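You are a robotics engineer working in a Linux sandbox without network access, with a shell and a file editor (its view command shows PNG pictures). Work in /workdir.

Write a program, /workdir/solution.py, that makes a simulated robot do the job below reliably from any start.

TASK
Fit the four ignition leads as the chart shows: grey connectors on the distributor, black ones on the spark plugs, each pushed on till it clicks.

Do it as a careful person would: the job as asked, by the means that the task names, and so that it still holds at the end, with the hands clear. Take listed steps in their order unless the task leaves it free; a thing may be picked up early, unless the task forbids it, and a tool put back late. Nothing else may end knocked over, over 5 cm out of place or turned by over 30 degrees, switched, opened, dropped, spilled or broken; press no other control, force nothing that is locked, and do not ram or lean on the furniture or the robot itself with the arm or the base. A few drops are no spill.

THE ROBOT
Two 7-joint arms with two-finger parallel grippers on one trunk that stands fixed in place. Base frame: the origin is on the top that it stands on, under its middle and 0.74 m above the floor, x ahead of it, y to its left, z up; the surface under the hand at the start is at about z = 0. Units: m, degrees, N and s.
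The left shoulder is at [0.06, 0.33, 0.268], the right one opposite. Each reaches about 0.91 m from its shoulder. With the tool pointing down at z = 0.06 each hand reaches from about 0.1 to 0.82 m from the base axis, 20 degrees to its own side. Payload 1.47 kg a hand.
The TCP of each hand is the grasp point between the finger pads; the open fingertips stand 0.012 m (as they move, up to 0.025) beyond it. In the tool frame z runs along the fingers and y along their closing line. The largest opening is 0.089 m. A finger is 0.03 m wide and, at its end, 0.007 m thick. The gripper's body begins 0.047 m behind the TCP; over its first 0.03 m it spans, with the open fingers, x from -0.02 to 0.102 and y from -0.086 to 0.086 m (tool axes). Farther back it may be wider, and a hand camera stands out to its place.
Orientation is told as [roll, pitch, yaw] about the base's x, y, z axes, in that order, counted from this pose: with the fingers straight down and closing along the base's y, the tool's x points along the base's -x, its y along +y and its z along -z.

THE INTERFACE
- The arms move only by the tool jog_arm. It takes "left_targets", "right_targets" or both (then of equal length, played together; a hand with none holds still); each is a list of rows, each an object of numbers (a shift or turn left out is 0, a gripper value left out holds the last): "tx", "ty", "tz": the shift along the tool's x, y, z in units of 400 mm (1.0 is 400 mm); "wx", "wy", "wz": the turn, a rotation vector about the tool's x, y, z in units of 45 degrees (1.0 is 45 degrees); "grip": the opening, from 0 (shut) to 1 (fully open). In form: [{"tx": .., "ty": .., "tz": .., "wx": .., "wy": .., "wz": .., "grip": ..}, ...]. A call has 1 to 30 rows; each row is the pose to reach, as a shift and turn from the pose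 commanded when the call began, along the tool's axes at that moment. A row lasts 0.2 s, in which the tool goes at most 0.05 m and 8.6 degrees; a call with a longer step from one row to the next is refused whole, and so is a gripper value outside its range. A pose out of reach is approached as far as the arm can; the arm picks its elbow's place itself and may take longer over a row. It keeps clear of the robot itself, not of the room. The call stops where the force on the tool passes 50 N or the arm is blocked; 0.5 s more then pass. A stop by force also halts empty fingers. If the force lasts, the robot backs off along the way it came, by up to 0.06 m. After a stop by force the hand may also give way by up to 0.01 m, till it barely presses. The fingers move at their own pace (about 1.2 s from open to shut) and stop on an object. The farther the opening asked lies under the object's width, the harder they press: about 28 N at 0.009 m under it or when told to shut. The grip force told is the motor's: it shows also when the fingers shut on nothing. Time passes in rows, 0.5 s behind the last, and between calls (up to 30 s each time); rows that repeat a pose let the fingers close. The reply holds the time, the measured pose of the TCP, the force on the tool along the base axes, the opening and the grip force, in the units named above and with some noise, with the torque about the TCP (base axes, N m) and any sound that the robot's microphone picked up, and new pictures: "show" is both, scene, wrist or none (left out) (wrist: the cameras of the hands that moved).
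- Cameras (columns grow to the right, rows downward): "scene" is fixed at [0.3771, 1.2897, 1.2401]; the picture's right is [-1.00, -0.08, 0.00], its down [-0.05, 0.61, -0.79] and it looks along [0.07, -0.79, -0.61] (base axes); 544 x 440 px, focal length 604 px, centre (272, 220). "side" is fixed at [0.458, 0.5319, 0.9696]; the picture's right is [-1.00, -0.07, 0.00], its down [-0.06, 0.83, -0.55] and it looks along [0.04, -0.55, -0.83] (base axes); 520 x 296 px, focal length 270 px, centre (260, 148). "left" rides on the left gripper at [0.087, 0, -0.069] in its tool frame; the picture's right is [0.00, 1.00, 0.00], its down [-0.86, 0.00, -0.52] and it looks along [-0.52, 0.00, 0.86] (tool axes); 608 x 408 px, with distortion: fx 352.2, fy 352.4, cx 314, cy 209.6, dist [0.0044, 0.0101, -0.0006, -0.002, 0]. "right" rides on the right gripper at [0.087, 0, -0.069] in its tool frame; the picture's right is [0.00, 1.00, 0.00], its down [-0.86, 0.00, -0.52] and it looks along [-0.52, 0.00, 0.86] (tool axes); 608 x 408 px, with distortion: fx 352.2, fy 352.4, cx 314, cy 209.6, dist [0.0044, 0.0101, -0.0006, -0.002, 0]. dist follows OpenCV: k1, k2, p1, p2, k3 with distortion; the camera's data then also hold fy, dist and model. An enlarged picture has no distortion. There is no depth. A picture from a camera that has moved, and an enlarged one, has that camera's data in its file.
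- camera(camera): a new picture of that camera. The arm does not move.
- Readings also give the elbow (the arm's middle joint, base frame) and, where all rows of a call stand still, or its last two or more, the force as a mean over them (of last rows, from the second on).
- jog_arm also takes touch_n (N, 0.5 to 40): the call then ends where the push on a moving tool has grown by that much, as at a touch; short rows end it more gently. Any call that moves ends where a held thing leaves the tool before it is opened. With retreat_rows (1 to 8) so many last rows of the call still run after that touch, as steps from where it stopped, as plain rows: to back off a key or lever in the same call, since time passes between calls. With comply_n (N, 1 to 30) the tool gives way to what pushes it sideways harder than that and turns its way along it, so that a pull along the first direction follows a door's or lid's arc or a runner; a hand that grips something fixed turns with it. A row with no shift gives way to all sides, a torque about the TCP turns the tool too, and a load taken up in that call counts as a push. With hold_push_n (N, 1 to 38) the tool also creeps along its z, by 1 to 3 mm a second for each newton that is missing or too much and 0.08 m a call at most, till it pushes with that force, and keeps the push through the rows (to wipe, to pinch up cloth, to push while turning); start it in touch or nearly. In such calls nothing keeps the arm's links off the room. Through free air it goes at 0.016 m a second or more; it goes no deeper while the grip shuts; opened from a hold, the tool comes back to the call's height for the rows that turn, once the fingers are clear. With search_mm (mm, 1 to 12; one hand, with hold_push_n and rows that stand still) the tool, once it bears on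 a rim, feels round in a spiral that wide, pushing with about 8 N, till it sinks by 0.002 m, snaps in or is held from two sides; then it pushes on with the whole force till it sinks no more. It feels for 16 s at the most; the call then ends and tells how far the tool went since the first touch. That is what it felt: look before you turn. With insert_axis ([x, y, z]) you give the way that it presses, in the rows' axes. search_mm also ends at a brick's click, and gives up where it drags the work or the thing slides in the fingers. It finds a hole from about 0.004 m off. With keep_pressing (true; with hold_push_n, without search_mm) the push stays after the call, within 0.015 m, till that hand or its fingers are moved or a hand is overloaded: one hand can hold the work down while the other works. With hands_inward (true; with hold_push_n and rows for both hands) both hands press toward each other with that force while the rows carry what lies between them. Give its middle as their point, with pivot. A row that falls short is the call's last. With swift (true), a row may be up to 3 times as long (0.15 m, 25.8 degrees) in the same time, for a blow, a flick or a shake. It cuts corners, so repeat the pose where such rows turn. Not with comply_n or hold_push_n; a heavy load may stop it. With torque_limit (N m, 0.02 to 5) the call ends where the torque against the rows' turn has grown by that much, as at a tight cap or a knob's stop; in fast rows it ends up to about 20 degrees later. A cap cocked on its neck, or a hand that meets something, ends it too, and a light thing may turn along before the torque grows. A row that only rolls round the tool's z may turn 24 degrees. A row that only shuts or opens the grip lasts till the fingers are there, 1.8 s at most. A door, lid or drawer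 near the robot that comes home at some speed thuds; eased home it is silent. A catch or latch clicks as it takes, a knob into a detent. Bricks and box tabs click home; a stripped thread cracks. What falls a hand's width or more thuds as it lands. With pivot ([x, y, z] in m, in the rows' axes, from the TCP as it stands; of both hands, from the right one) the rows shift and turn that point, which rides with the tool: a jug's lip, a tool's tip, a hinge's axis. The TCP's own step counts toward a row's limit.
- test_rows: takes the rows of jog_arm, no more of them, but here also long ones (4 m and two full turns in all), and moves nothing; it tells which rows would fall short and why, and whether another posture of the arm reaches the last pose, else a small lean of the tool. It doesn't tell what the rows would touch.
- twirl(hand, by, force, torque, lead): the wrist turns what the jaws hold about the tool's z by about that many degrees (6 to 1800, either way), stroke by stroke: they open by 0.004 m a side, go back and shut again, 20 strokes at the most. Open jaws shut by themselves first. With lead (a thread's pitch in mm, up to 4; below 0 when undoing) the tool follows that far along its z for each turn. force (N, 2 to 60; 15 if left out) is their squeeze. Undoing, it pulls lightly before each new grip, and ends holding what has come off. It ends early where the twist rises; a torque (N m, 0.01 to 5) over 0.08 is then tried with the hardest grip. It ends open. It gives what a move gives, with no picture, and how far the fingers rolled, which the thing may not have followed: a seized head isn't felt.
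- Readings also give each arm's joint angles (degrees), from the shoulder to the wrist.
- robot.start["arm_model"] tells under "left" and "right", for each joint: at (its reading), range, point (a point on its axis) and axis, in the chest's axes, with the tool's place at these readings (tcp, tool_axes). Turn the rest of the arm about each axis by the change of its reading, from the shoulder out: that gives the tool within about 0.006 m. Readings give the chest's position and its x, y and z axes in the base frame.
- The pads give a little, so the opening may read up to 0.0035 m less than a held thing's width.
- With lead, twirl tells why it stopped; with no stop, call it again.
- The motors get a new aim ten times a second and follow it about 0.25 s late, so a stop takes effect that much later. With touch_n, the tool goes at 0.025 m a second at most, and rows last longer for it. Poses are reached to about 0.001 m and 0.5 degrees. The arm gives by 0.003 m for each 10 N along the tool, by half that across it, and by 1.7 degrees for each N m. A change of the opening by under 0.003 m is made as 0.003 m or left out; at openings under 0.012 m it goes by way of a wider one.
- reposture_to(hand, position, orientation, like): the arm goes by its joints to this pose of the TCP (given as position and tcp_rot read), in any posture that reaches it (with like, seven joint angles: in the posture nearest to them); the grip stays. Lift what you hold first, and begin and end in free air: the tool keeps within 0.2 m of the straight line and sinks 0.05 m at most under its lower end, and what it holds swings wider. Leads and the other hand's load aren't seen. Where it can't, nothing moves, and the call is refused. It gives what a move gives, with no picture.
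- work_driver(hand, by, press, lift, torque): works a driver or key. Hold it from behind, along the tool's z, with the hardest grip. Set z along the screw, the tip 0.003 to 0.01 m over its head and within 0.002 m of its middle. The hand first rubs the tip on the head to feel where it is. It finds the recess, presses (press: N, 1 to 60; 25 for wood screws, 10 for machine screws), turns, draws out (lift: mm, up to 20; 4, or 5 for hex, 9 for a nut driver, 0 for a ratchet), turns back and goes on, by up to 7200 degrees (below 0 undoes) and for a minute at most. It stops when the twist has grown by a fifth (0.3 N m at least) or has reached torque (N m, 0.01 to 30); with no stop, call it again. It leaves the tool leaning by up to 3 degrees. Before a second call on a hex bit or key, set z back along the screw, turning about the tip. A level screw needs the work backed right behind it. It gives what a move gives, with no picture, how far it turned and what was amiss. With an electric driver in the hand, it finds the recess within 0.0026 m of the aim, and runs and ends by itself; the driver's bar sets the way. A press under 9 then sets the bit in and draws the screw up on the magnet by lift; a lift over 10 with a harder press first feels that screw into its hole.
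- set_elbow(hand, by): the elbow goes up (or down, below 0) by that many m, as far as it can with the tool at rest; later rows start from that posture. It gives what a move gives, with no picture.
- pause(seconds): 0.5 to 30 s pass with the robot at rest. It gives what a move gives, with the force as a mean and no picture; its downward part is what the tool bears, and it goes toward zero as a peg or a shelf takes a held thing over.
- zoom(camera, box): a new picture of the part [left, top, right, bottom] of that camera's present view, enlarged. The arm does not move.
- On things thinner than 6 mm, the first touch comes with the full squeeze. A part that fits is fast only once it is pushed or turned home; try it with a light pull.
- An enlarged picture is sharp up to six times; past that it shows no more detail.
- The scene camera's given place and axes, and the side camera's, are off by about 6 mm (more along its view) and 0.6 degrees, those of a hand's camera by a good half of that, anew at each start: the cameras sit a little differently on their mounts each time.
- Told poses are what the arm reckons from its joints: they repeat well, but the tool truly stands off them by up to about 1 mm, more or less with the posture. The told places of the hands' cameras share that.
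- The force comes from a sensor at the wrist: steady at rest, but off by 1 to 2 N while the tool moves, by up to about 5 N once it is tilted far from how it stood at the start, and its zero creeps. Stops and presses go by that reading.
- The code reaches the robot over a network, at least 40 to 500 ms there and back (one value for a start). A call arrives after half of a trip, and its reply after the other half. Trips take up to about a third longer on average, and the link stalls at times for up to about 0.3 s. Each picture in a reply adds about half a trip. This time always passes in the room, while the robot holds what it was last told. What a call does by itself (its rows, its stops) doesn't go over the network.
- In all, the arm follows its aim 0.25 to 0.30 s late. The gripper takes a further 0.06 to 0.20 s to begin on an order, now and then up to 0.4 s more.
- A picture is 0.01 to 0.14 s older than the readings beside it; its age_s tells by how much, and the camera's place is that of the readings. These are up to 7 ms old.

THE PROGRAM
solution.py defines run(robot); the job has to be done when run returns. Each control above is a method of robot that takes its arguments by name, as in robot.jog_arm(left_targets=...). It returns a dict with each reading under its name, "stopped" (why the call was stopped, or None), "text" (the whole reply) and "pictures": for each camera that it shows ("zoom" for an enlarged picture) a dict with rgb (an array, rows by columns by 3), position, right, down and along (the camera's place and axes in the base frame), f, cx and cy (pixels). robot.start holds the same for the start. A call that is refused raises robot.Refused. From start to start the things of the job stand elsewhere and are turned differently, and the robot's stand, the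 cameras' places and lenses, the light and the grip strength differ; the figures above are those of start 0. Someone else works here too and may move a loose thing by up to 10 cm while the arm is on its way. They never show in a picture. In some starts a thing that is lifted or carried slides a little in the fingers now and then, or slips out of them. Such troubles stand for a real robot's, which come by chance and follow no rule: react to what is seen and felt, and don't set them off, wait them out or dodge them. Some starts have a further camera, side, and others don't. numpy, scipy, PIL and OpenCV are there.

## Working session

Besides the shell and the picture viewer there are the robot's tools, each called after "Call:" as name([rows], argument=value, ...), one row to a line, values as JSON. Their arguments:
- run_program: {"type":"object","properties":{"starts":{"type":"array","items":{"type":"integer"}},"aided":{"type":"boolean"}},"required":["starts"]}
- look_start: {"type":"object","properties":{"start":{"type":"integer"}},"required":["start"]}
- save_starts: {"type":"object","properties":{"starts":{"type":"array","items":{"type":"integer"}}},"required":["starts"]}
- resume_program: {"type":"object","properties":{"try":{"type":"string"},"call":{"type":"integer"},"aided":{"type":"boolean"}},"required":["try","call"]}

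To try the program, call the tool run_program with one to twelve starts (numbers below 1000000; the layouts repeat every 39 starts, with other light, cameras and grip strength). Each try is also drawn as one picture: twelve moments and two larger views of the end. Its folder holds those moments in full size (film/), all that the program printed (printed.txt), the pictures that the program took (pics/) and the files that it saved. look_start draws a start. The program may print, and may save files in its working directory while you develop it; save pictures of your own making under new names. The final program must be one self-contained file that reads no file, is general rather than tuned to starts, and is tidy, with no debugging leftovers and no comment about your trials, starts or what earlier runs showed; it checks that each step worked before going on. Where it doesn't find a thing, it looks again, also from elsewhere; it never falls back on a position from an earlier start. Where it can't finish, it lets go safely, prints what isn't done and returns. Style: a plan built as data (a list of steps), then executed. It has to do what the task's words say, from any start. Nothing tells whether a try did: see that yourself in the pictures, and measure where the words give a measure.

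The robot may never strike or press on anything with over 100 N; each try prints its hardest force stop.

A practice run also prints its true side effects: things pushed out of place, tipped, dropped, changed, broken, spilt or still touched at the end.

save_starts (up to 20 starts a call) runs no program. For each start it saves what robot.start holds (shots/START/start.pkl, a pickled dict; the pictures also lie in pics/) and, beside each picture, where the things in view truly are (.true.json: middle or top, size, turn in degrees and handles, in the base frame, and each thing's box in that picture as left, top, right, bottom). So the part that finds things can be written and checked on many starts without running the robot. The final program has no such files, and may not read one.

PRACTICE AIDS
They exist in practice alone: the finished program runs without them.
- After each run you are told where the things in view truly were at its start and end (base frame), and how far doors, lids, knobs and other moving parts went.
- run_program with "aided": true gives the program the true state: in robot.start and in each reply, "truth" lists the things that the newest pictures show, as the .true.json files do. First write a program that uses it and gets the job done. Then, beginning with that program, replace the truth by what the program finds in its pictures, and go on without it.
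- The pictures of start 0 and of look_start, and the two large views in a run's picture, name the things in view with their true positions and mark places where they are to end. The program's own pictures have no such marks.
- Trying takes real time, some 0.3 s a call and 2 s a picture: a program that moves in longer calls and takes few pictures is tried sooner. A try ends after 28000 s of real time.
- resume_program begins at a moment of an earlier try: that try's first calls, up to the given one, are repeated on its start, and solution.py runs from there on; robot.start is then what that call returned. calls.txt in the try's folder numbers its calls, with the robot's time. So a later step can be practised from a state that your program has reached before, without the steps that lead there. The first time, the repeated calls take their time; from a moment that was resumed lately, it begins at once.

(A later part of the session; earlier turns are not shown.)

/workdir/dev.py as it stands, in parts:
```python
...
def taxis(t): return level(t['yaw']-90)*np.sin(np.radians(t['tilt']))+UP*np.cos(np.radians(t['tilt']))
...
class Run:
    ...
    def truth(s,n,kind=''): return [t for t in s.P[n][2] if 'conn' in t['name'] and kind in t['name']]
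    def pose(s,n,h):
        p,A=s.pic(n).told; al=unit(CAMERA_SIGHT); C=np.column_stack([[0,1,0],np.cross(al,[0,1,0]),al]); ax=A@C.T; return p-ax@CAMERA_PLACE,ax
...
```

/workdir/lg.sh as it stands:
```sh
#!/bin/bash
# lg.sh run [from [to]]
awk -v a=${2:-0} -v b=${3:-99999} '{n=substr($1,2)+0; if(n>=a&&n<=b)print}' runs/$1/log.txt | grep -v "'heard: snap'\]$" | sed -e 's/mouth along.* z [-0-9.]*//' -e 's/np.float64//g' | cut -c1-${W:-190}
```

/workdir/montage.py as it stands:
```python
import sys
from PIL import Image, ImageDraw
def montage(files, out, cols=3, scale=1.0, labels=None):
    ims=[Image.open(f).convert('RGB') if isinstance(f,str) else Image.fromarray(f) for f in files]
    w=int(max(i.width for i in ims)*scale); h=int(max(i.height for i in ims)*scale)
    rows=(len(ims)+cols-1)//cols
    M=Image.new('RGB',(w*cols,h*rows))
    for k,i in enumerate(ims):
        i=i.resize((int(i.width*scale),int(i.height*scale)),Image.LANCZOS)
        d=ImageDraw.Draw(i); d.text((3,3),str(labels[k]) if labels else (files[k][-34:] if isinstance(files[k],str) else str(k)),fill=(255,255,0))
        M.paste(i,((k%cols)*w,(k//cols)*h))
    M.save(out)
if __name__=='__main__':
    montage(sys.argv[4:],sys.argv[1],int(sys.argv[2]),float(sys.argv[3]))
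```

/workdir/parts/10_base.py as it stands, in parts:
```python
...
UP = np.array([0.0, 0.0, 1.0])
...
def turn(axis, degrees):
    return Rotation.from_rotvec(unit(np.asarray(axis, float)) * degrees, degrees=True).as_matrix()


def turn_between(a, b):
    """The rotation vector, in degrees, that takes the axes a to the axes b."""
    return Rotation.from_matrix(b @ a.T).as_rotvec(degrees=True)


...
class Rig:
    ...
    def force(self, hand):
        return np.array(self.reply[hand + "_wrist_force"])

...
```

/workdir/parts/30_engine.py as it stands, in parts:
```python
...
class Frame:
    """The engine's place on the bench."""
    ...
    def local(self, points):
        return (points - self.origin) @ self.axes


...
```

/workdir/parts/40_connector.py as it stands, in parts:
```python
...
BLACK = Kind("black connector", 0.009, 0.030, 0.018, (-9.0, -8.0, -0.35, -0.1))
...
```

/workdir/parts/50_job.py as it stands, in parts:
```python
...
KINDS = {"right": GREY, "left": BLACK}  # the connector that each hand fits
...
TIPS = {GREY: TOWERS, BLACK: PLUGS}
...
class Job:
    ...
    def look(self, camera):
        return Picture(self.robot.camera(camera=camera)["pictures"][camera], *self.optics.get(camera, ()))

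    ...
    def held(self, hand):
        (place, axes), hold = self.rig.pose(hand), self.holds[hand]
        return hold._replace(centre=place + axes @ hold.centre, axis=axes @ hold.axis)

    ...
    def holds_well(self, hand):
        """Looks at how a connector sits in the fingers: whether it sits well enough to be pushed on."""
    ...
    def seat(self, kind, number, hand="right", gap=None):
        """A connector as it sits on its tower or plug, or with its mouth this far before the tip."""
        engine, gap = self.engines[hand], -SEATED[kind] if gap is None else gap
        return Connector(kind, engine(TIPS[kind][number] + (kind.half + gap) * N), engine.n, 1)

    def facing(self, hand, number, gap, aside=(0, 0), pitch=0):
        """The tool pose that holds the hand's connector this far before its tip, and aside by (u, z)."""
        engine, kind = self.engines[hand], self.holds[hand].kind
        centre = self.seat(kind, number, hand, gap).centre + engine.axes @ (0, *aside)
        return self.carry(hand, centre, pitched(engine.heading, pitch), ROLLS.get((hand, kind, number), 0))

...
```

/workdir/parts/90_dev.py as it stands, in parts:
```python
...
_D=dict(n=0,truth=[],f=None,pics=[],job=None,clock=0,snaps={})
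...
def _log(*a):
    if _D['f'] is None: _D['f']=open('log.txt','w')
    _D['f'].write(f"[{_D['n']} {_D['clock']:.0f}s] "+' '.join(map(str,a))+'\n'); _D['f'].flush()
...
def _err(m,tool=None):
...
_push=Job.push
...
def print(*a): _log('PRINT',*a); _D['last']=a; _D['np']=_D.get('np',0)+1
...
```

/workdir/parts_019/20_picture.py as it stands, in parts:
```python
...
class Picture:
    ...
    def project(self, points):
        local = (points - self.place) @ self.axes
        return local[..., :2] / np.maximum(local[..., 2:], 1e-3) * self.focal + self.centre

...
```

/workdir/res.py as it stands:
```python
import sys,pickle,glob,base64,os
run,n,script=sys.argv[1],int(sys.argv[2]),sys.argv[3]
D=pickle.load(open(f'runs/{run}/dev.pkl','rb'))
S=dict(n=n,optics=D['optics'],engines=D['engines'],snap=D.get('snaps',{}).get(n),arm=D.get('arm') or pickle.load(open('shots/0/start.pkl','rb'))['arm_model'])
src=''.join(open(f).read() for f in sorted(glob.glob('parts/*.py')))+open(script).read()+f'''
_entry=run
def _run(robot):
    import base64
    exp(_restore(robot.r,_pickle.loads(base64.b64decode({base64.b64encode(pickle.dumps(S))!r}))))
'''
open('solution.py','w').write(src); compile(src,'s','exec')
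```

View /workdir/runs/023_start39/film.png

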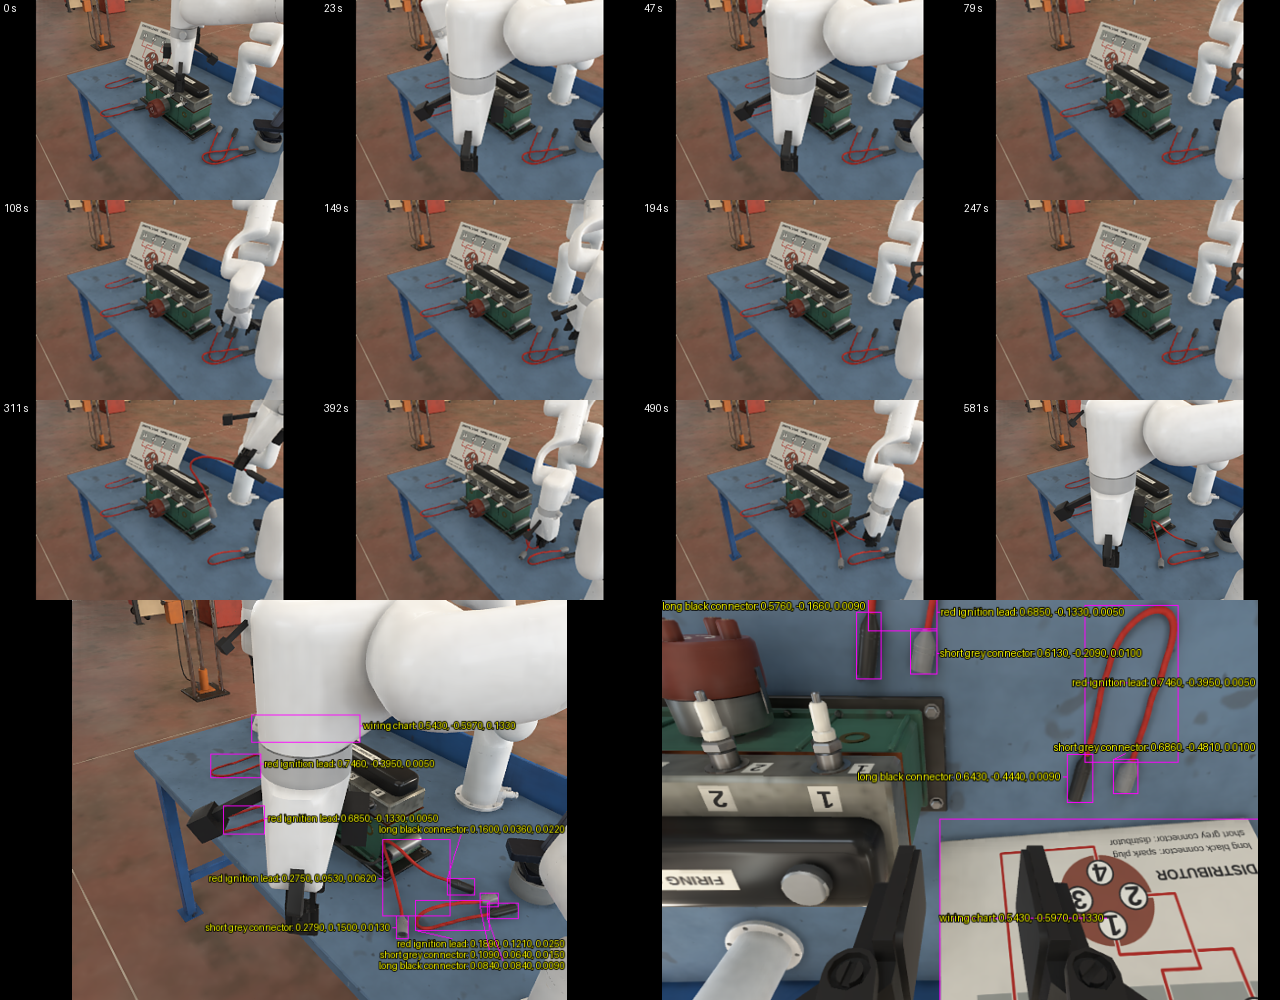

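```bash
cd /workdir && W=200 ./lg.sh 023_start71 | grep -v "scan\|TROUBLE\|inhand True\|let go\|closed\|presented\|survey" | cut -c1-200 | head -90
```

```text
[38 72s]     jog_arm None ['right hand out of reach, approached as far as the arm can: row 5 (row 5: the arm would meet the other arm; short by 0.017 m and 3.0 degrees)'] [62.2, 16.9, 22.9, 86.9, -30.
[48 91s] grasp 3 236 (0.56, 'right', 0, 0.034, True, 'grey connector 0.68 at [-0.153  0.295  0.01 ] err 55.8mm 3.9deg ')
[54 110s] confirm grey connector 0.62 at [-0.154  0.295  0.01 ] err 55.5mm 0.8deg 
[58 122s] PRINT grey connector on tower 4: the right fingers stopped at 16 mm, which is not the grey connector's width
[75 154s] grasp 3 230 3.0
[82 170s]     jog_arm None ['right hand out of reach, approached as far as the arm can: row 3 (row 3: the arm would meet the other arm; short by 0.031 m and 6.0 degrees)'] [78.3, 7.1, 17.3, 98.4, -24.
[84 170s] grasp 3 449 (0.41, 'right', 0, 0.034, True, 'grey connector 0.83 at [-0.251  0.377  0.01 ] err 3.9mm 1.9deg ')
[90 188s] confirm grey connector 0.67 at [-0.252  0.378  0.01 ] err 1.9mm 1.0deg 
[105 229s] hanging black connector 1.05 at [0.008 0.3   0.221] err 2.2mm 19.1deg  off [-1.653 -0.24   1.252] axis [ 0.419 -0.108  0.902]
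[108 234s] confirm black connector 0.85 at [0.009 0.301 0.22 ] err 1.5mm 19.5deg 
[129 273s] PUSH right 4 True 3.3:7,1,-2 7.2:5,1,-2 7.9:8,0,-2 8.7:13,1,-3 9.2:15,-0,-4 9.9:17,-1,-3 12.4:16,-1,-2
[158 323s] PUSH left 4 True 13.7:4,0,-1 14.5:7,-1,-2 18.9:6,0,-0 .. 21.7:17,-3,-4 22.1:19,-0,-2 22.5:22,-0,-3 23.0:25,-1,-2 27.7:20,1,1
[171 348s]     jog_arm None ['right hand out of reach, approached as far as the arm can: row 5 (row 5: the arm would meet the other arm; short by 0.017 m and 3.0 degrees)'] [60.7, 17.0, 24.6, 87.1, -3
[181 366s] grasp 3 240 (0.98, 'right', -10, 0.034, True, 'grey connector 0.66 at [-0.153  0.295  0.01 ] err 55.4mm 3.8deg ')
[187 384s] confirm grey connector 0.56 at [-0.153  0.295  0.01 ] err 55.2mm 1.4deg 
[191 396s] PRINT grey connector on tower 3: the right fingers stopped at 16 mm, which is not the grey connector's width
[209 427s] grasp 3 230 (2.99, 'right', -10, 0.034, True, 'grey connector 0.64 at [-0.154  0.294  0.01 ] err 53.9mm 3.3deg ')
[215 445s] confirm grey connector 0.56 at [-0.154  0.295  0.01 ] err 54.9mm 2.8deg 
[217 453s] PRINT grey connector on tower 3: the fingers met something on their way down
[225 465s]     jog_arm None ['right hand out of reach, approached as far as the arm can: row 5 (row 5: the arm would meet the other arm; short by 0.015 m and 3.0 degrees)'] [64.1, 8.5, 20.5, 98.9, -29
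[234 483s] grasp 3 233 3.7
[235 483s] grasp 7 228 (4.12, 'right', -10, 0.021, True, 'cable 1.00 at [-0.111  0.28   0.008]')
[241 502s] confirm cable 0.80 at [-0.111  0.281  0.008]
[256 543s] PRINT grey connector on tower 3: the hanging black connector was not seen
[264 574s] laid down
[272 586s]     jog_arm None ['right hand out of reach, approached as far as the arm can: row 5 (row 5: the arm would meet the other arm; short by 0.017 m and 3.0 degrees)'] [62.2, 16.9, 22.8, 87.0, -3
[282 603s] grasp 3 67 (0.45, 'right', 0, 0.034, True, 'grey connector 0.84 at [-0.064  0.278  0.01 ] err 1.5mm 1.1deg ')
[288 623s] confirm grey connector 0.68 at [-0.063  0.277  0.01 ] err 3.0mm 2.1deg 
[303 663s] hanging black connector 0.67 at [-0.029  0.162  0.183] err 52.7mm 24.8deg  off [ -38.792 -138.263  -37.494] axis [0.908 0.339 0.247]
[304 671s]     jog_arm None ['right hand out of reach, approached as far as the arm can: row 23 (row 23: the arm is stretched; short by 0.004 m and 0.0 degrees)'] [61.5, 39.1, 2.3, 21.2, -1.8, 119.6, 
[304 671s] PRINT grey connector on tower 3: the right hand did not get there: out of reach
[318 697s] hanging black connector 0.66 at [-0.028  0.164  0.185] err 56.0mm 25.8deg  off [ -38.499 -135.781  -35.201] axis [0.9  0.35 0.26]
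[319 704s]     jog_arm None ['right hand out of reach, approached as far as the arm can: row 24 (row 24: the arm is stretched; short by 0.006 m and 0.0 degrees)'] [61.5, 39.2, 2.5, 21.3, -1.9, 119.5, 
[319 704s] PRINT grey connector on tower 3: the right hand did not get there: out of reach
[333 730s] hanging black connector 0.64 at [-0.033  0.166  0.187] err 58.3mm 9.8deg  off [ -43.028 -133.717  -33.277] axis [0.986 0.136 0.101]
[334 738s]     jog_arm None ['right hand out of reach, approached as far as the arm can: row 23 (row 23: the arm is stretched; short by 0.004 m and 0.0 degrees)'] [61.0, 38.6, 2.7, 22.6, -2.0, 118.7, 
[334 738s] PRINT grey connector on tower 3: the right hand did not get there: out of reach
[348 763s] hanging black connector 0.68 at [-0.005  0.179  0.236] err 23.9mm 72.8deg  off [ -15.564 -120.864   16.249] axis [0.321 0.659 0.68 ]
[356 783s] hanging black connector 1.05 at [0.005 0.322 0.216] err 2.4mm 52.4deg  off [-4.524 22.486 -4.314] axis [ 0.47  -0.037  0.882]
[359 788s] confirm black connector 0.79 at [0.005 0.323 0.215] err 1.7mm 52.6deg 
[384 831s] PUSH right 3 True 4.6:5,1,-1 5.0:9,0,-3 9.1:6,1,-0 .. 11.2:21,1,-5 11.3:24,1,-4 11.9:26,0,-4 12.7:27,-2,-1 13.9:29,-0,-3
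[414 882s] PUSH left 3 True 13.6:5,0,-0 14.2:8,-1,-1 15.1:10,-4,-3 .. 21.9:19,-1,-2 22.1:21,-2,-2 22.3:22,-2,-1 22.5:24,-0,-1 27.4:21,1,0
[427 906s]     jog_arm None ['right hand out of reach, approached as far as the arm can: row 5 (row 5: the arm would meet the other arm; short by 0.017 m and 3.0 degrees)'] [60.7, 16.9, 24.6, 87.2, -3
[445 937s] grasp 3 103 (0.42, 'right', 0, 0.034, True, 'grey connector 0.82 at [ 0.002 -0.394  0.01 ] err 0.8mm 0.7deg ')
[451 955s] confirm grey connector 0.60 at [ 0.    -0.394  0.01 ] err 1.1mm 1.8deg 
[470 1012s] hanging black connector 1.06 at [0.008 0.3   0.221] err 2.3mm 19.2deg  off [-1.712 -0.432  0.806] axis [ 0.405 -0.096  0.909]
[473 1017s] confirm black connector 0.87 at [0.009 0.3   0.22 ] err 1.9mm 18.2deg 
[495 1057s] PUSH right 2 True 3.9:6,1,1 7.4:5,1,0 7.9:9,0,-1 9.0:14,0,-4 9.3:16,1,-3 9.5:19,-0,-4 9.8:22,1,-4 13.6:20,-0,-1
[527 1112s] PUSH left 2 True 13.2:4,-0,-0 13.6:7,-1,-1 14.2:10,-2,-2 .. 21.8:19,-1,-1 22.3:21,-3,-2 22.4:23,-2,-2 22.6:24,-2,-1 27.5:22,-0,-0
[550 1155s] grasp 3 78 (0.43, 'right', 0, 0.034, True, 'grey connector 0.81 at [-0.117 -0.283  0.01 ] err 0.5mm 0.4deg ')
[556 1174s] confirm grey connector 0.59 at [-0.119 -0.283  0.01 ] err 1.4mm 0.9deg 
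[575 1228s] hanging black connector 1.06 at [0.009 0.3   0.22 ] err 2.3mm 19.2deg  off [-0.842 -0.134  0.261] axis [ 0.407 -0.097  0.908]
[578 1233s] confirm black connector 0.85 at [0.01 0.3  0.22] err 2.0mm 18.2deg 
[599 1271s] PUSH right 1 True 3.8:6,1,-1 7.9:4,1,-1 8.9:8,0,-2 10.3:12,1,-4 10.7:14,-0,-3 11.5:17,0,-4 14.1:16,1,-2
[624 1315s] PUSH left 1 None 8.7:6,-3,-0 8.8:9,-4,-1 8.5:12,-5,-1 8.5:13,-2,0 8.6:16,-5,-1 8.7:18,-4,-2 8.9:19,-2,-1 9.4:21,-3,-0
[644 1345s] PUSH left 1 None 10.0:4,-2,1 9.7:9,-5,-0 9.7:10,-3,1 .. 10.0:19,-4,-0 10.2:21,-2,1 10.2:22,-3,-0 10.2:25,-2,-1 10.2:28,-4,-1
[661 1370s] PUSH left 1 None 7.6:3,-0,2 9.9:5,-2,2 10.2:8,-4,1 .. 10.6:14,-5,0 10.7:14,-4,0 10.7:16,-4,1 10.7:18,-4,-1 10.7:21,-3,0
[678 1395s] PUSH left 1 None 3.0:5,-1,-2 8.3:3,-1,-1 8.3:6,-1,-1 .. 8.3:14,-1,-2 8.2:16,-2,-2 8.2:19,-2,-2 8.2:19,-1,-2 8.2:21,-1,-2
[695 1420s] PUSH left 1 None 8.0:4,-3,-0 8.3:6,-3,-1 8.3:9,-3,-0 .. 8.3:13,-2,-1 8.4:16,-3,-1 8.3:17,-3,-2 8.3:18,-2,-1 8.3:21,-4,-1
[712 1446s] PUSH left 1 None 9.9:4,0,-1 10.2:7,-1,-2 10.6:9,-1,-1 10.9:13,-3,-2 11.0:14,-2,-1 11.2:16,-4,-2 11.0:18,-3,-1 10.9:21,-3,-1
[729 1471s] PUSH left 1 None 1.8:3,-1,-0 1.5:7,-2,0 1.4:9,-2,-0 .. 1.9:18,-3,0 1.4:22,-4,-1 1.4:23,-4,-1 1.5:25,-3,-1 1.7:26,-3,-0
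[746 1496s] PUSH left 1 None 1.2:3,-1,-0 1.3:6,-2,-1 1.4:9,-1,-1 .. 1.3:18,-1,-0 1.3:19,-1,-0 1.4:21,-2,-1 1.5:23,-2,-1 1.5:24,-0,0
[748 1501s] PRINT black connector on plug 1: the black connector did not go on
[767 1529s] PUSH left 1 None 9.6:5,-2,-0 9.8:8,-4,-1 10.0:11,-5,-2 10.3:13,-2,-1 10.5:16,-5,-2 10.4:17,-3,-1 10.6:19,-2,-1 10.9:20,-3,-1
[788 1561s] PUSH left 1 None 10.8:5,-3,-1 10.9:6,-3,-1 10.9:9,-2,-1 .. 11.1:20,-3,-1 11.0:23,-4,-1 11.0:24,-4,-1 11.1:26,-2,-1 11.6:27,-4,-2
[805 1586s] PUSH left 1 None 10.8:4,-1,2 11.3:7,-3,1 11.3:9,-3,0 11.3:12,-4,-0 11.4:16,-5,-1 12.2:16,-3,-0 12.6:18,-5,-0 13.1:20,-4,-0
[821 1610s] PUSH left 1 None 8.4:3,-0,-2 8.5:7,-3,-4 8.3:10,-2,-3 8.4:12,-1,-2 8.4:15,-2,-3 8.5:16,-2,-3 8.4:17,-1,-2 8.5:20,-2,-2
[838 1635s] PUSH left 1 None 8.5:4,-1,-0 8.5:7,-2,-1 8.5:9,-3,-1 .. 8.6:16,-3,-2 8.7:17,-1,-0 8.6:19,-3,-2 8.6:21,-2,-1 8.7:3,-1,-1
[855 1660s] PUSH left 1 None 8.1:5,-1,0 10.5:5,2,-0 11.3:7,1,-0 .. 13.4:15,-4,-1 13.5:17,-2,-1 13.4:19,-4,-1 13.4:20,-2,-1 13.7:5,-5,-1
[877 1693s] PUSH left 1 None 2.6:3,-0,2 3.0:6,-1,1 4.5:9,-2,1 .. 13.0:24,-4,0 13.0:26,-4,0 13.0:28,-5,0 13.3:29,-4,0 14.1:3,-3,1
[895 1719s] PUSH left 1 None 1.4:5,-1,-1 1.5:8,-1,-0 1.5:10,-2,-1 .. 1.7:20,-1,-0 1.7:22,-1,-1 1.7:23,-1,-0 2.1:25,-1,0 3.2:26,1,1
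[897 1725s] PRINT black connector on plug 1: the black connector did not go on
[918 1755s] PUSH left 1 None 13.8:4,-2,-2 14.1:7,-2,-2 14.6:10,-3,-2 .. 15.1:16,-5,-2 15.1:16,-4,-2 15.3:18,-3,-2 15.4:19,-1,-0 15.6:22,-4,-1
[941 1790s] PUSH left 1 None 14.5:5,-3,-2 14.9:7,-2,-2 15.2:10,-3,-2 .. 16.5:21,-4,-2 16.6:23,-2,-1 16.7:24,-2,-0 16.7:26,-2,-0 16.6:29,-5,-1
[960 1818s] PUSH left 1 None 14.0:7,-4,1 14.6:9,-3,1 14.7:11,-2,1 .. 15.4:15,-4,0 15.7:16,-2,1 15.9:18,-4,-1 16.0:19,-2,1 16.2:23,-7,-2
[977 1843s] PUSH left 1 None 9.6:6,-0,-3 9.6:8,-0,-2 9.6:11,-1,-2 9.5:13,-2,-2 9.5:16,-3,-3 9.5:17,-3,-2 9.5:18,-1,-2 9.6:21,-3,-3
[1000 1878s] PUSH left 1 None 9.5:4,-3,-1 9.6:6,-4,-2 9.8:8,-4,-2 .. 17.3:19,-3,0 17.4:23,-4,-0 17.3:25,-4,-1 17.4:27,-4,-0 17.3:28,-3,0
[1023 1912s] PUSH left 1 False 10.4:4,2,-0 12.2:5,2,-2 15.0:5,2,-2 .. 16.7:20,-1,-0 16.9:22,-1,-0 19.1:23,-4,-1 19.1:25,-5,-1 19.1:28,-4,-0
[1042 1945s] sight black connector {1: (0.58, 7.0)}
[1057 1970s] PUSH right 1 True 20.7:5,2,0 22.8:8,2,0 23.4:13,-1,0 24.1:18,1,-2 24.5:22,0,-4 25.1:24,-2,-3 27.3:25,0,-3 29.6:22,-1,0
[1077 2004s] sight grey connector {1: (0.58, -1.0), 3: (0.89, 0.0), 4: (0.69, 1.0), 2: (0.67, -1.0)}
[1094 2030s] sight black connector {1: (1.06, 0.5), 2: (0.56, 0.0), 3: (0.89, 2.0), 4: (0.91, 0.0)}
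[1097 2035s] PRINT All four leads are fitted.
```

```bash
cd /workdir && W=200 ./lg.sh 023_start65 | grep -v "scan\|TROUBLE\|inhand True\|let go\|closed\|presented\|survey" | cut -c1-200 | head -70
```

```text
[47 76s] grasp 3 184 4.6
[54 91s] grasp 3 254 4.6
[55 91s] grasp 7 253 (4.57, 'right', 0, 0.021, True, 'cable 1.00 at [-0.132  0.325  0.04 ]')
[60 105s] confirm cable 0.80 at [-0.132  0.326  0.04 ]
[75 142s] hanging black connector 1.15 at [-0.072  0.332  0.216] err 1.7mm 33.0deg  off [-81.021 -35.709  -4.288] axis [ 0.376 -0.031  0.926]
[83 156s] hanging black connector 1.04 at [0.009 0.3   0.219] err 1.6mm 33.0deg  off [-0.406 -0.787 -1.33 ] axis [ 0.376 -0.033  0.926]
[86 161s] confirm black connector 1.06 at [0.009 0.3   0.219] err 1.4mm 32.6deg 
[90 172s] inhand False right hold [-0.413 -0.    14.387] pitch 0.1 w 0.0057 cable 0.80 at [-0.01  0.12  0.32]
[103 195s] hanging grey connector 0.76 at [-0.005  0.296  0.249] err 1.3mm 20.3deg  off [ -7.44  -13.769  -0.758] axis [ 0.451 -0.061  0.89 ]
[106 198s] confirm grey connector 0.77 at [-0.005  0.295  0.249] err 0.8mm 20.0deg 
[125 226s] PUSH right 4 True 2.4:5,-2,-2 2.9:8,-1,-2 7.4:6,-2,-1 8.3:10,-2,-2 9.1:16,-2,-4 11.4:14,-2,-2 13.0:15,-1,-3
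[155 267s] PUSH left 4 True 14.2:3,0,-0 14.7:6,-2,-1 15.6:9,0,-1 .. 22.9:18,1,-1 23.4:19,-1,-0 23.5:22,1,1 23.9:23,1,0 28.6:20,1,-1
[177 302s] grasp 3 96 4.2
[178 302s] grasp 7 95 (4.24, 'right', 0, 0.021, True, 'cable 1.00 at [-0.051  0.337  0.046]')
[183 316s] confirm cable 0.80 at [-0.051  0.337  0.046]
[198 351s] hanging black connector 1.15 at [-0.059  0.319  0.227] err 1.2mm 27.7deg  off [-62.304 -35.54    7.134] axis [ 0.328 -0.017  0.944]
[206 365s] hanging black connector 1.06 at [0.01  0.3   0.221] err 2.1mm 28.0deg  off [ 0.462 -0.155  0.555] axis [ 0.329 -0.016  0.944]
[209 369s] confirm black connector 1.05 at [0.011 0.3   0.22 ] err 1.7mm 27.9deg 
[213 380s] inhand False right hold [-0.442  0.    14.264] pitch -0.0 w 0.0057 cable 0.80 at [-0.01  0.12  0.32]
[226 403s] hanging grey connector 0.75 at [-0.001  0.295  0.252] err 1.6mm 20.1deg  off [ -4.199 -10.887   1.9  ] axis [ 0.435 -0.074  0.897]
[229 406s] confirm grey connector 0.79 at [0.    0.295 0.252] err 1.2mm 19.8deg 
[252 438s] PUSH right 3 True 1.8:6,-2,-1 2.3:10,-2,-1 7.1:8,-1,-1 .. 9.5:20,-1,-2 9.6:26,-2,-4 10.8:28,-2,-4 12.7:26,-1,-1 13.6:29,-2,-3
[284 482s] PUSH left 3 True 12.5:5,-1,0 13.5:8,1,0 17.0:6,-1,0 .. 21.1:20,1,0 21.4:21,-0,0 21.7:23,0,0 21.9:25,-1,-1 26.7:23,-0,0
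[300 506s] REFUSED reposture_to it found no way there; nothing moved
[301 510s]     jog_arm None ['right hand out of reach, approached as far as the arm can: row 20 (row 20: the arm is stretched; short by 0.009 m and 0.0 degrees)'] [6.7, 56.7, -17.2, 20.3, 16.1, 100.5,
[302 511s]     jog_arm None ['right hand out of reach, approached as far as the arm can: row 1 (row 1: the arm is stretched; short by 0.026 m and 1.0 degrees)'] [6.9, 56.0, -17.1, 21.6, 15.9, 99.9, -4
[304 513s]     jog_arm None ['right hand out of reach, approached as far as the arm can: row 2 (row 2: the arm is stretched; short by 0.021 m and 3.0 degrees)'] [0.9, 55.6, -13.9, 22.8, 18.8, 98.5, -4
[316 532s] grasp 3 59 (0.38, 'right', 0, 0.034, True, 'grey connector 0.86 at [-0.232 -0.331  0.01 ] err 1.5mm 0.3deg ')
[322 549s] confirm grey connector 0.64 at [-0.232 -0.33   0.01 ] err 1.8mm 1.5deg 
[341 598s] hanging black connector 1.01 at [0.005 0.293 0.241] err 1.2mm 21.5deg  off [ 1.374 -8.809 20.673] axis [ 0.492 -0.07   0.868]
[344 602s] confirm black connector 1.12 at [0.005 0.292 0.241] err 1.4mm 21.4deg 
[366 636s] PUSH right 2 True 2.6:3,-1,-1 3.0:8,-2,-2 7.8:7,-2,-2 .. 8.8:14,-2,-3 9.6:19,-3,-5 9.8:21,-2,-4 10.3:23,-2,-4 14.0:20,-0,-1
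[370 645s]     jog_arm None ['right hand out of reach, approached as far as the arm can: row 3 (row 3: the arm is stretched; short by 0.027 m and 0.0 degrees)'] [20.1, 58.8, 7.7, 17.8, -2.1, 124.2, -2
[398 680s] PUSH left 2 False 12.2:5,-0,-0 12.8:7,-0,0 13.5:8,-0,-0 .. 20.8:19,2,0 20.9:20,-1,-1 21.1:22,1,0 21.5:23,0,0 21.6:25,0,0
[407 695s] sight black connector {2: (0.71, 6.5)}
[420 712s] PUSH right 2 True 20.5:7,-2,-0 20.5:14,-3,-0 20.4:18,-4,-1 20.6:22,-4,-2 20.7:26,-3,-3 25.4:19,-1,-0
[430 726s] REFUSED reposture_to it found no way there; nothing moved
[431 728s]     jog_arm None ['right hand out of reach, approached as far as the arm can: row 3 (row 3: the arm is stretched; short by 0.03 m and 0.0 degrees)'] [1.2, 50.9, 0.6, 26.2, -0.3, 102.6, -43.
[432 728s]     jog_arm None ['right hand out of reach, approached as far as the arm can: row 1 (row 1: the arm is stretched; short by 0.031 m and 0.0 degrees)'] [1.1, 51.3, 0.6, 25.7, -0.3, 102.7, -43
[434 729s]     jog_arm None ['right hand out of reach, approached as far as the arm can: row 1 (row 1: the arm is stretched; short by 0.011 m and 2.0 degrees)'] [-2.4, 52.6, 2.5, 24.0, 1.6, 102.0, -45
[439 738s] REFUSED reposture_to it found no way there; nothing moved
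[440 740s]     jog_arm None ['right hand out of reach, approached as far as the arm can: row 4 (row 4: the arm is stretched; short by 0.016 m and 4.0 degrees)'] [-2.4, 46.1, 4.5, 39.3, -1.5, 89.5, -45
[441 741s]     jog_arm None ['right hand out of reach, approached as far as the arm can: row 1 (row 1: the arm is stretched; short by 0.017 m and 4.0 degrees)'] [-1.6, 53.0, 4.2, 27.4, -1.8, 95.6, -44
[443 743s]     jog_arm None ['right hand out of reach, approached as far as the arm can: row 4 (row 4: the arm is stretched; short by 0.011 m and 2.0 degrees)'] [-22.3, 57.0, 16.2, 23.2, 11.3, 99.2, -
[447 746s] grasp 3 126 (0.4, 'right', 0, 0.034, True, 'grey connector 0.84 at [-0.126 -0.315  0.01 ] err 1.7mm 0.4deg ')
[453 761s] confirm grey connector 0.60 at [-0.127 -0.316  0.01 ] err 0.9mm 0.3deg 
[472 809s] hanging black connector 1.04 at [0.011 0.298 0.222] err 0.9mm 19.1deg  off [ 2.504 -0.603  1.913] axis [ 0.397 -0.09   0.913]
[475 814s] confirm black connector 1.08 at [0.012 0.298 0.221] err 1.4mm 19.2deg 
[496 846s] PUSH right 1 True 3.1:8,-2,-2 7.6:6,-2,-2 9.3:8,-1,-2 10.2:13,-1,-2 10.9:15,-2,-4 12.3:17,-2,-3 13.6:19,-2,-4
[529 891s] PUSH left 1 False 10.8:5,0,1 12.0:7,-1,1 12.5:9,-1,1 .. 21.0:17,-0,-0 21.1:19,2,1 21.3:21,-1,-0 21.6:21,0,-0 21.6:23,1,0
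[548 917s] sight black connector {1: (0.52, 6.0)}
[562 936s] PUSH right 1 True 21.1:5,-1,-0 21.3:13,-4,0 21.6:16,-4,-1 22.1:19,-4,-2 22.7:22,-3,-1 22.7:24,-3,-2 27.1:20,-1,-0
[582 961s] sight grey connector {1: (0.65, -0.5), 3: (0.92, 0.0), 4: (0.82, -1.0), 2: (0.87, -0.5)}
[589 968s] sight black connector {1: (1.03, 0.5), 2: (0.88, 2.5), 3: (0.95, 1.5), 4: (1.07, 1.0)}
[592 971s] PRINT All four leads are fitted.
```

```bash
cd /workdir && cat > t20.py <<'EOF'
from dev import *
import re
for d in sorted(glob.glob('runs/'+sys.argv[1])):
    R=Run(os.path.basename(d)); L=open(d+'/log.txt').read().split('\n'); E=R.E['right']
    h0=round(E.heading/45)*45; o=turn(UP,h0).T@E.origin; T=Frame(*(turn(UP,h0)@np.array([round((o[0]-.0145)/.05)*.05+.0145,round(o[1]/.05)*.05,0])),h0)
    for i,l in enumerate(L):
        if 'PUSH' not in l or 'inhand' not in L[i-1]+L[i-2]: continue
        k=L[i-1] if 'inhand' in L[i-1] else L[i-2]
        n=int(k[1:].split()[0]); h,num=l.split()[3:5]; num=int(num); K=KINDS[h]
        if len(sys.argv)>2 and h!=sys.argv[2]: continue
        pl,ax=R.pose(n,h); t=min(R.truth(n,K.name),key=lambda t:np.linalg.norm(t['centre']-pl)); a=taxis(t); a*=np.sign(a@ax[:,0])
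        m=T.local(np.array(t['centre'])-K.half*a)-TIPS[K][num]; al=a@T.axes
        print(d[-7:],n,h,num,'mouth',(m*1000).round(1),'yaw,pitch',np.degrees(al[1:]).round(1),'y',round(float((ax.T@(t['centre']-pl))[1]*1000),1),l.split()[5],l.split()[-1])
EOF
python t20.py '023_start71' left; python t20.py '023_start65' ; python t20.py '023_start71' right
```

```text
start71 139 left 4 mouth [14.5 -1.   1. ] yaw,pitch [0. 0.] y -1.0 True 27.7:20,1,1
start71 394 left 3 mouth [14.5  0.5  1. ] yaw,pitch [-1.  0.] y -1.0 True 27.4:21,1,0
start71 505 left 2 mouth [15.5 -0.5  0.5] yaw,pitch [1. 1.] y -0.4 True 27.5:22,-0,-0
start71 609 left 1 mouth [15.5  0.   1.5] yaw,pitch [0. 1.] y -0.3 None 9.4:21,-3,-0
start71 626 left 1 mouth [15.5  0.5  1. ] yaw,pitch [1. 2.] y -0.0 None 10.2:28,-4,-1
start71 646 left 1 mouth [15.5 -0.5  1. ] yaw,pitch [1. 2.] y -0.0 None 10.7:21,-3,0
start71 663 left 1 mouth [15.5  0.5  1. ] yaw,pitch [1. 2.] y -0.8 None 8.2:21,-1,-2
start71 680 left 1 mouth [15.5 -0.5  1. ] yaw,pitch [1. 2.] y -0.3 None 8.3:21,-4,-1
start71 697 left 1 mouth [15.5  0.5  1. ] yaw,pitch [1. 2.] y -0.4 None 10.9:21,-3,-1
start71 714 left 1 mouth [15.5  0.5  1.5] yaw,pitch [1. 1.] y -0.7 None 1.7:26,-3,-0
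start71 731 left 1 mouth [15.5  0.5  1. ] yaw,pitch [1. 2.] y -0.9 None 1.5:24,-0,0
start71 752 left 1 mouth [15.5 -0.5  1. ] yaw,pitch [1. 2.] y -0.0 None 10.9:20,-3,-1
start71 769 left 1 mouth [15.5  0.5  2.5] yaw,pitch [1. 1.] y 0.1 None 11.6:27,-4,-2
start71 790 left 1 mouth [14.6 -1.   0.4] yaw,pitch [2. 3.] y -0.0 None 13.1:20,-4,-0
start71 807 left 1 mouth [14.5  0.5  1. ] yaw,pitch [1. 2.] y -0.7 None 8.5:20,-2,-2
start71 823 left 1 mouth [14.5 -0.5  1. ] yaw,pitch [1. 2.] y -0.2 None 8.7:3,-1,-1
start71 840 left 1 mouth [14.5 -0.   1. ] yaw,pitch [2. 2.] y -0.4 None 13.7:5,-5,-1
start71 857 left 1 mouth [14.5  0.5  1. ] yaw,pitch [1. 2.] y -0.5 None 14.1:3,-3,1
start71 879 left 1 mouth [13.5 -0.5  1. ] yaw,pitch [1. 2.] y 0.1 None 3.2:26,1,1
start71 901 left 1 mouth [15.5  0.5  1.5] yaw,pitch [1. 1.] y -0.5 None 15.6:22,-4,-1
start71 920 left 1 mouth [15.5  0.5  2. ] yaw,pitch [1. 2.] y -0.4 None 16.6:29,-5,-1
start71 943 left 1 mouth [15.5  0.5  1. ] yaw,pitch [1. 2.] y -0.9 None 16.2:23,-7,-2
start71 962 left 1 mouth [14.5 -0.5  1. ] yaw,pitch [1. 2.] y -0.1 None 9.6:21,-3,-3
start71 979 left 1 mouth [15.5 -0.5  1. ] yaw,pitch [1. 2.] y 0.1 None 17.3:28,-3,0
start71 1002 left 1 mouth [15.5 -0.   1. ] yaw,pitch [2. 2.] y -0.6 False 19.1:28,-4,-0
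start65 114 right 4 mouth [14.1  2.8  0.3] yaw,pitch [-1.  2.] y 1.1 True 13.0:15,-1,-3
start65 135 left 4 mouth [15.8  1.2  2. ] yaw,pitch [-0.  0.] y -0.5 True 28.6:20,1,-1
start65 237 right 3 mouth [13.4  2.3 -0.7] yaw,pitch [-1.  2.] y 1.1 True 13.6:29,-2,-3
start65 262 left 3 mouth [14.4  0.6  1.5] yaw,pitch [-0. -1.] y -0.7 True 26.7:23,-0,0
start65 353 right 2 mouth [14.8  1.4  0.3] yaw,pitch [-0.  2.] y 1.8 True 14.0:20,-0,-1
start65 376 left 2 mouth [14.4 -0.   0. ] yaw,pitch [-0.  0.] y -0.3 False 21.6:25,0,0
start65 484 right 1 mouth [14.8  1.7  0.3] yaw,pitch [-0.  2.] y 1.6 True 13.6:19,-2,-4
start65 506 left 1 mouth [15.1  0.1  1. ] yaw,pitch [-0.  0.] y -0.3 False 21.6:23,1,0
start71 117 right 4 mouth [14.5  0.  -0.7] yaw,pitch [0. 2.] y -1.5 True 12.4:16,-1,-2
start71 368 right 3 mouth [15.5  0.   3.4] yaw,pitch [ 0. -4.] y -1.6 True 13.9:29,-0,-3
start71 482 right 2 mouth [14.5 -0.3  0.3] yaw,pitch [1. 2.] y -1.1 True 13.6:20,-0,-1
start71 587 right 1 mouth [15.5  0.  -0. ] yaw,pitch [0. 3.] y -1.7 True 14.1:16,1,-2
```

```bash
cd /workdir && cat > x4.py <<'EOF'
def exp(j):
    h='left'; E=j.engines[h]; tip=j.seat(BLACK,1,h,0).centre
    j.go(h,j.facing(h,1,.012),j.facing(h,1,.005),step=.01,settle=2)
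    go=j.rig.go; f0=j.rig.force(h); a0=j.rig.aim[h][1]
    def spy(*a,**k):
        o=go(*a,**k); c=j.held(h); m=(c.centre-.03*c.axis-(tip-.03*E.n))@E.axes
        _log('mouth',(m*1000).round(1),'lag',((j.rig.aim[h][0]-j.rig.pose(h)[0])@E.axes*1000).round(1),'rot',(turn_between(a0,j.rig.pose(h)[1])@E.axes).round(1),'F',((j.rig.force(h)-f0)@E.axes).round(1),'T',np.array(j.rig.reply['left_wrist_torque'])@E.axes)
        if len(a)>1 and (j.rig.force(h)-f0)@E.n>12 and not _D.get('z'):
            _D['z']=1; p=j.look('scene'); x,y=p.project(tip); j.robot.zoom(camera='scene',box=[int(x-45),int(y-50),int(x+45),int(y+25)]); j.look('left'); _log(_err(j.held(h))); j.look('right')
        return o
    j.rig.go=spy
    _push(j,h,1,False)
EOF
python res.py 023_start71 609 x4.py
```

```text
(no output)
```

Call:
resume_program(try="023_start71", call=609, aided=true)

```text
start 71: the program ran to its end; ended at 1336 s after 27 calls; force stops 0; side effects: ign lead plug is still touched; ign lead plug is still touched; picture: runs/024_start71/film.png
truly, at the start (base frame, m): red ignition lead middle [0.461, -0.553, 0.005]; short grey connector middle [0.366, -0.595, 0.01], turned 98.0 degrees; long black connector middle [0.348, -0.541, 0.009], turned 98.0 degrees; red ignition lead middle [0.346, -0.45, 0.005]; short grey connector middle [0.247, -0.484, 0.01], turned 93.0 degrees; long black connector middle [0.234, -0.428, 0.009], turned 93.0 degrees; red ignition lead middle [0.296, 0.038, 0.005]; long black connector middle [0.201, 0.098, 0.009], turned 73.0 degrees; red ignition lead middle [0.216, 0.178, 0.005]; short grey connector middle [0.111, 0.178, 0.01], turned 74.0 degrees; long black connector middle [0.117, 0.235, 0.009], turned 75.0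 degrees; wiring chart middle [-0.037, -0.629, 0.133], turned 93.0 degrees
truly, at the end (base frame, m): red ignition lead middle [0.45, -0.246, 0.119]; short grey connector middle [0.371, -0.228, 0.075], turned 89.0 degrees; long black connector middle [0.333, -0.239, 0.148], turned 92.0 degrees; red ignition lead middle [0.449, -0.267, 0.133]; short grey connector middle [0.372, -0.2, 0.104], turned 88.0 degrees; long black connector middle [0.335, -0.32, 0.151], turned 91.0 degrees; red ignition lead middle [0.475, 0.133, 0.005]; short grey connector middle [0.383, 0.099, 0.01], turned 89.0 degrees; long black connector middle [0.362, 0.129, 0.009], turned 105.0 degrees; red ignition lead middle [0.448, -0.129, 0.097]; short grey connector middle [0.371, -0.2, 0.048], turned 90.0 degrees; long black connector middle [0.328, -0.08, 0.15], turned 90.0 degrees
None -1
```

```bash
cd /workdir && cat runs/024*/log.txt | cut -c1-220; python montage.py v/a.png 3 1 $(ls runs/024*/pics/*.png | grep -v "/000_" | tail -3)
```

```text
[611 1301s] mouth [ 2.  -0.4  0.3] lag [ 0.   0.4 -0.1] rot [ 0.1  0.3 -0. ] F [ 0.2 -0.1  0.1] T [ 0.04  0.12 -0.02]
[612 1303s] mouth [-0.7 -0.6 -0.1] lag [-0.3  0.5  0.1] rot [-0.2 -0.1  0.1] F [ 0.2  0.  -0.2] T [ 0.01  0.1  -0.01]
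[613 1304s] mouth [-4.1 -0.1  0.4] lag [ 0.1  0.1 -0.5] rot [-0.2 -0.2 -0.1] F [ 1.6 -0.4  0.9] T [ 0.06  0.09 -0.09]
[614 1306s] mouth [-7.3 -0.5  0.2] lag [ 0.3  0.4 -0.1] rot [ 0.  -0.1 -0. ] F [ 0.2 -0.7  0.7] T [0.09 0.12 0.  ]
[615 1308s] mouth [-9.4 -0.3 -0.1] lag [-0.6  0.1  0.3] rot [ 0.  -0.2 -0. ] F [1.4 0.8 0.2] T [ 0.04  0.08 -0.06]
[616 1309s] mouth [-9.9  0.1 -0.2] lag [-3.1 -0.3  0.5] rot [0.2 0.1 0.2] F [ 4.9 -1.8 -1.1] T [ 0.15 -0.01 -0.1 ]
[617 1310s] mouth [-10.4   0.5  -0.1] lag [-5.5 -1.   0. ] rot [ 0.  -0.3  0.2] F [ 8.4 -2.8 -1.4] T [ 0.21 -0.09 -0.12]
[618 1312s] mouth [-10.7   0.5  -0.6] lag [-8.2 -1.6  0.2] rot [ 0.3 -0.3  0.2] F [ 9.7 -3.2 -2. ] T [ 0.22 -0.12 -0.06]
[619 1314s] mouth [-13.7   0.6  -0.5] lag [-8.3 -2.  -0.3] rot [ 0.1 -0.3 -0.2] F [10.1 -2.4 -1. ] T [ 0.43 -0.13 -0.19]
[620 1315s] mouth [-14.    0.4  -0.4] lag [-11.   -2.6  -0.5] rot [ 0.2 -0.2  0.2] F [13.  -2.8 -2. ] T [ 0.42 -0.16 -0.29]
[623 1315s] black connector 1.00 at [-0.025 -0.118  0.15 ] err 1.6mm 1.1deg mouth along -1.0 across 0.8 z -0.8
[625 1319s] mouth [-14.6   0.5  -0.5] lag [-12.4  -3.2  -0.7] rot [ 0.3 -0.   0.1] F [14.7 -4.4 -2.2] T [ 0.59 -0.24 -0.33]
[626 1320s] mouth [-14.7   0.5  -0.5] lag [-14.3  -4.1  -1.1] rot [ 0.3 -0.   0.1] F [15.8 -2.4 -1. ] T [ 0.59 -0.21 -0.41]
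[627 1322s] mouth [-15.    0.5  -0.6] lag [-16.   -4.5  -1.3] rot [ 0.2 -0.1  0.1] F [17.1 -2.3 -1.3] T [ 0.58 -0.26 -0.42]
[628 1324s] mouth [-15.2   0.5  -0.2] lag [-17.8  -5.   -2. ] rot [ 0.2 -0.2 -0. ] F [18.9 -2.2 -1.2] T [ 0.82 -0.38 -0.54]
[629 1325s] mouth [-20.5   0.6  -0.5] lag [-14.6  -5.   -1.8] rot [ 0.6  0.  -0.8] F [15.3  1.   0.2] T [ 0.9  -0.25 -0.84]
[630 1327s] mouth [-20.5   0.7  -0.5] lag [-16.5  -4.9  -2. ] rot [ 0.3 -0.3 -0.7] F [18.3 -3.2 -0.8] T [ 1.12 -0.39 -1.  ]
[631 1328s] mouth [-20.5   0.6  -0.3] lag [-18.5  -5.7  -2.1] rot [ 0.4 -0.  -0.4] F [20.3 -2.6  0.1] T [ 1.22 -0.38 -1.25]
[632 1330s] mouth [-20.7   0.6  -0.3] lag [-20.3  -6.3  -2.3] rot [ 0.3 -0.3 -0.2] F [22.2 -3.6 -0.9] T [ 1.36 -0.43 -1.37]
[633 1331s] mouth [-20.7   0.6  -0.3] lag [-22.3  -7.   -2.6] rot [ 0.2 -0.5 -0.2] F [23.7 -3.2  0.5] T [ 1.56 -0.46 -1.52]
[634 1333s] mouth [-20.7   0.4  -0.3] lag [-24.3  -7.7  -2.4] rot [ 0.2 -0.3 -0. ] F [26.5 -3.5 -0.2] T [ 1.51 -0.48 -1.54]
[635 1334s] mouth [-20.7   0.5  -0.1] lag [-26.3  -8.5  -2.4] rot [0.3 0.1 0.1] F [28.3 -3.3  0. ] T [ 1.66 -0.52 -1.71]
[636 1336s] mouth [-20.9   0.3  -0.4] lag [0.2 0.3 0.1] rot [ 0.5 -0.2 -0.1] F [ 1.9 -0.2 -0.7] T [ 0.14  0.03 -0.15]
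```

View /workdir/v/a.png

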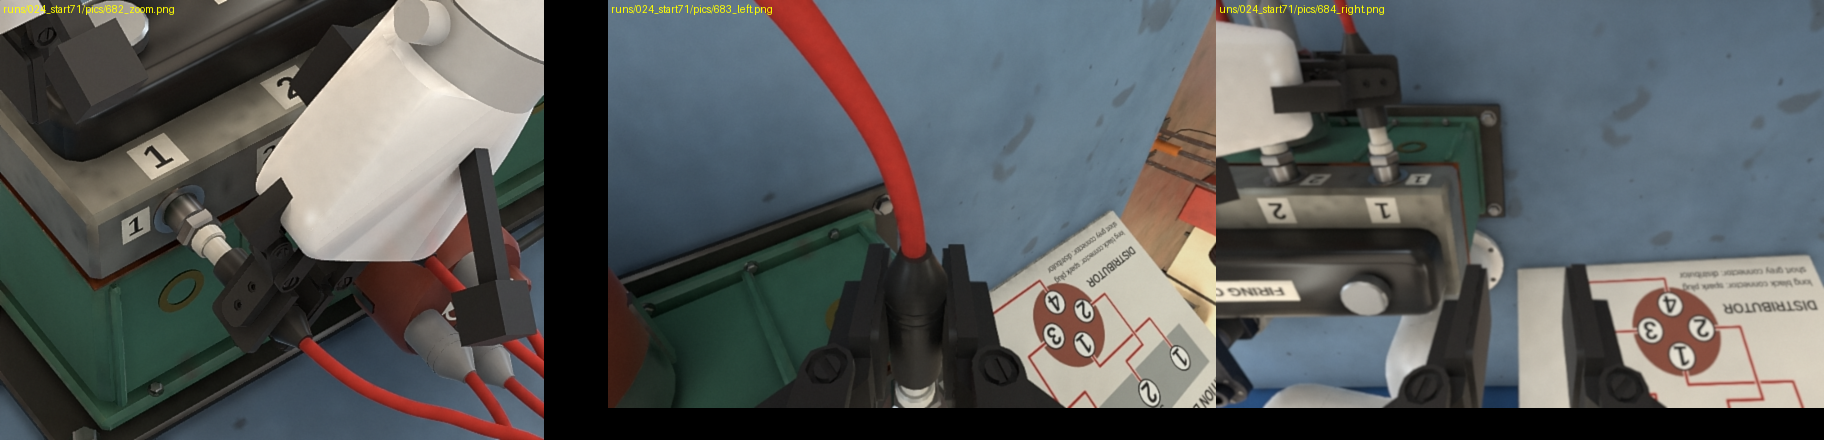

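```bash
cd /workdir && cat > x5.py <<'EOF'
def trial(j,h,num,aside,kp,ki,wig):
    E=j.engines[h]; K=j.holds[h].kind; tip=j.seat(K,num,h,0).centre; out=E.n
    j.go(h,j.facing(h,num,.012,aside),j.facing(h,num,.005,aside),step=.01,settle=2)
    place,wanted=j.rig.aim[h]; f0=j.rig.force(h); axes=wanted; f=np.zeros(3); drift=np.zeros(3); L=[]; last=-9; stuck=False; top=0
    for _ in range(30):
        p=f@out; lat=f-p*out
        drift=(drift+ki*lat)*(p>2)
        place=place-out*(.003 if p<12 else .002)+kp*lat+drift
        route=[(place+wig*v,axes) for v in (E.u,E.u,UP,UP,-E.u,-E.u,-UP,-UP)] if wig and stuck else []
        j.rig.go(h,*route,(place,axes),settle=2)
        f=j.rig.force(h)-f0; here,lean=j.rig.pose(h); d=(tip-j.held(h).centre)@out*1000
        stuck=d-last<1 and f@out>4; last=d
        if d>18 or f@out>20: break
        top=max(top,f@out)
        if f@out>3: L.append(f"{d:.1f}:{f@out:.0f},{f@E.u:.0f},{f[2]:.0f}")
        axes=Rotation.from_rotvec(0.7*turn_between(lean,wanted),degrees=True).as_matrix()@axes
    j.rig.go(h,j.rig.pose(h)); j.go(h,j.facing(h,num,.014),step=.005)
    _log((np.array(aside)*1000),kp,ki,wig,'END',round(d,1),'top',round(top),' '.join(L))
def exp(j):
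    for aside in ((0,0),(.0025,0),(0,.0025),(-.0025,0),(0,-.0025)):
        for v in ((.0002,0,0),(.0003,.00015,0),(.0003,.00015,.002)):
            trial(j,'left',1,aside,*v)
    j.holds_well('left')
EOF
python res.py 023_start71 609 x5.py
```

```text
(no output)
```

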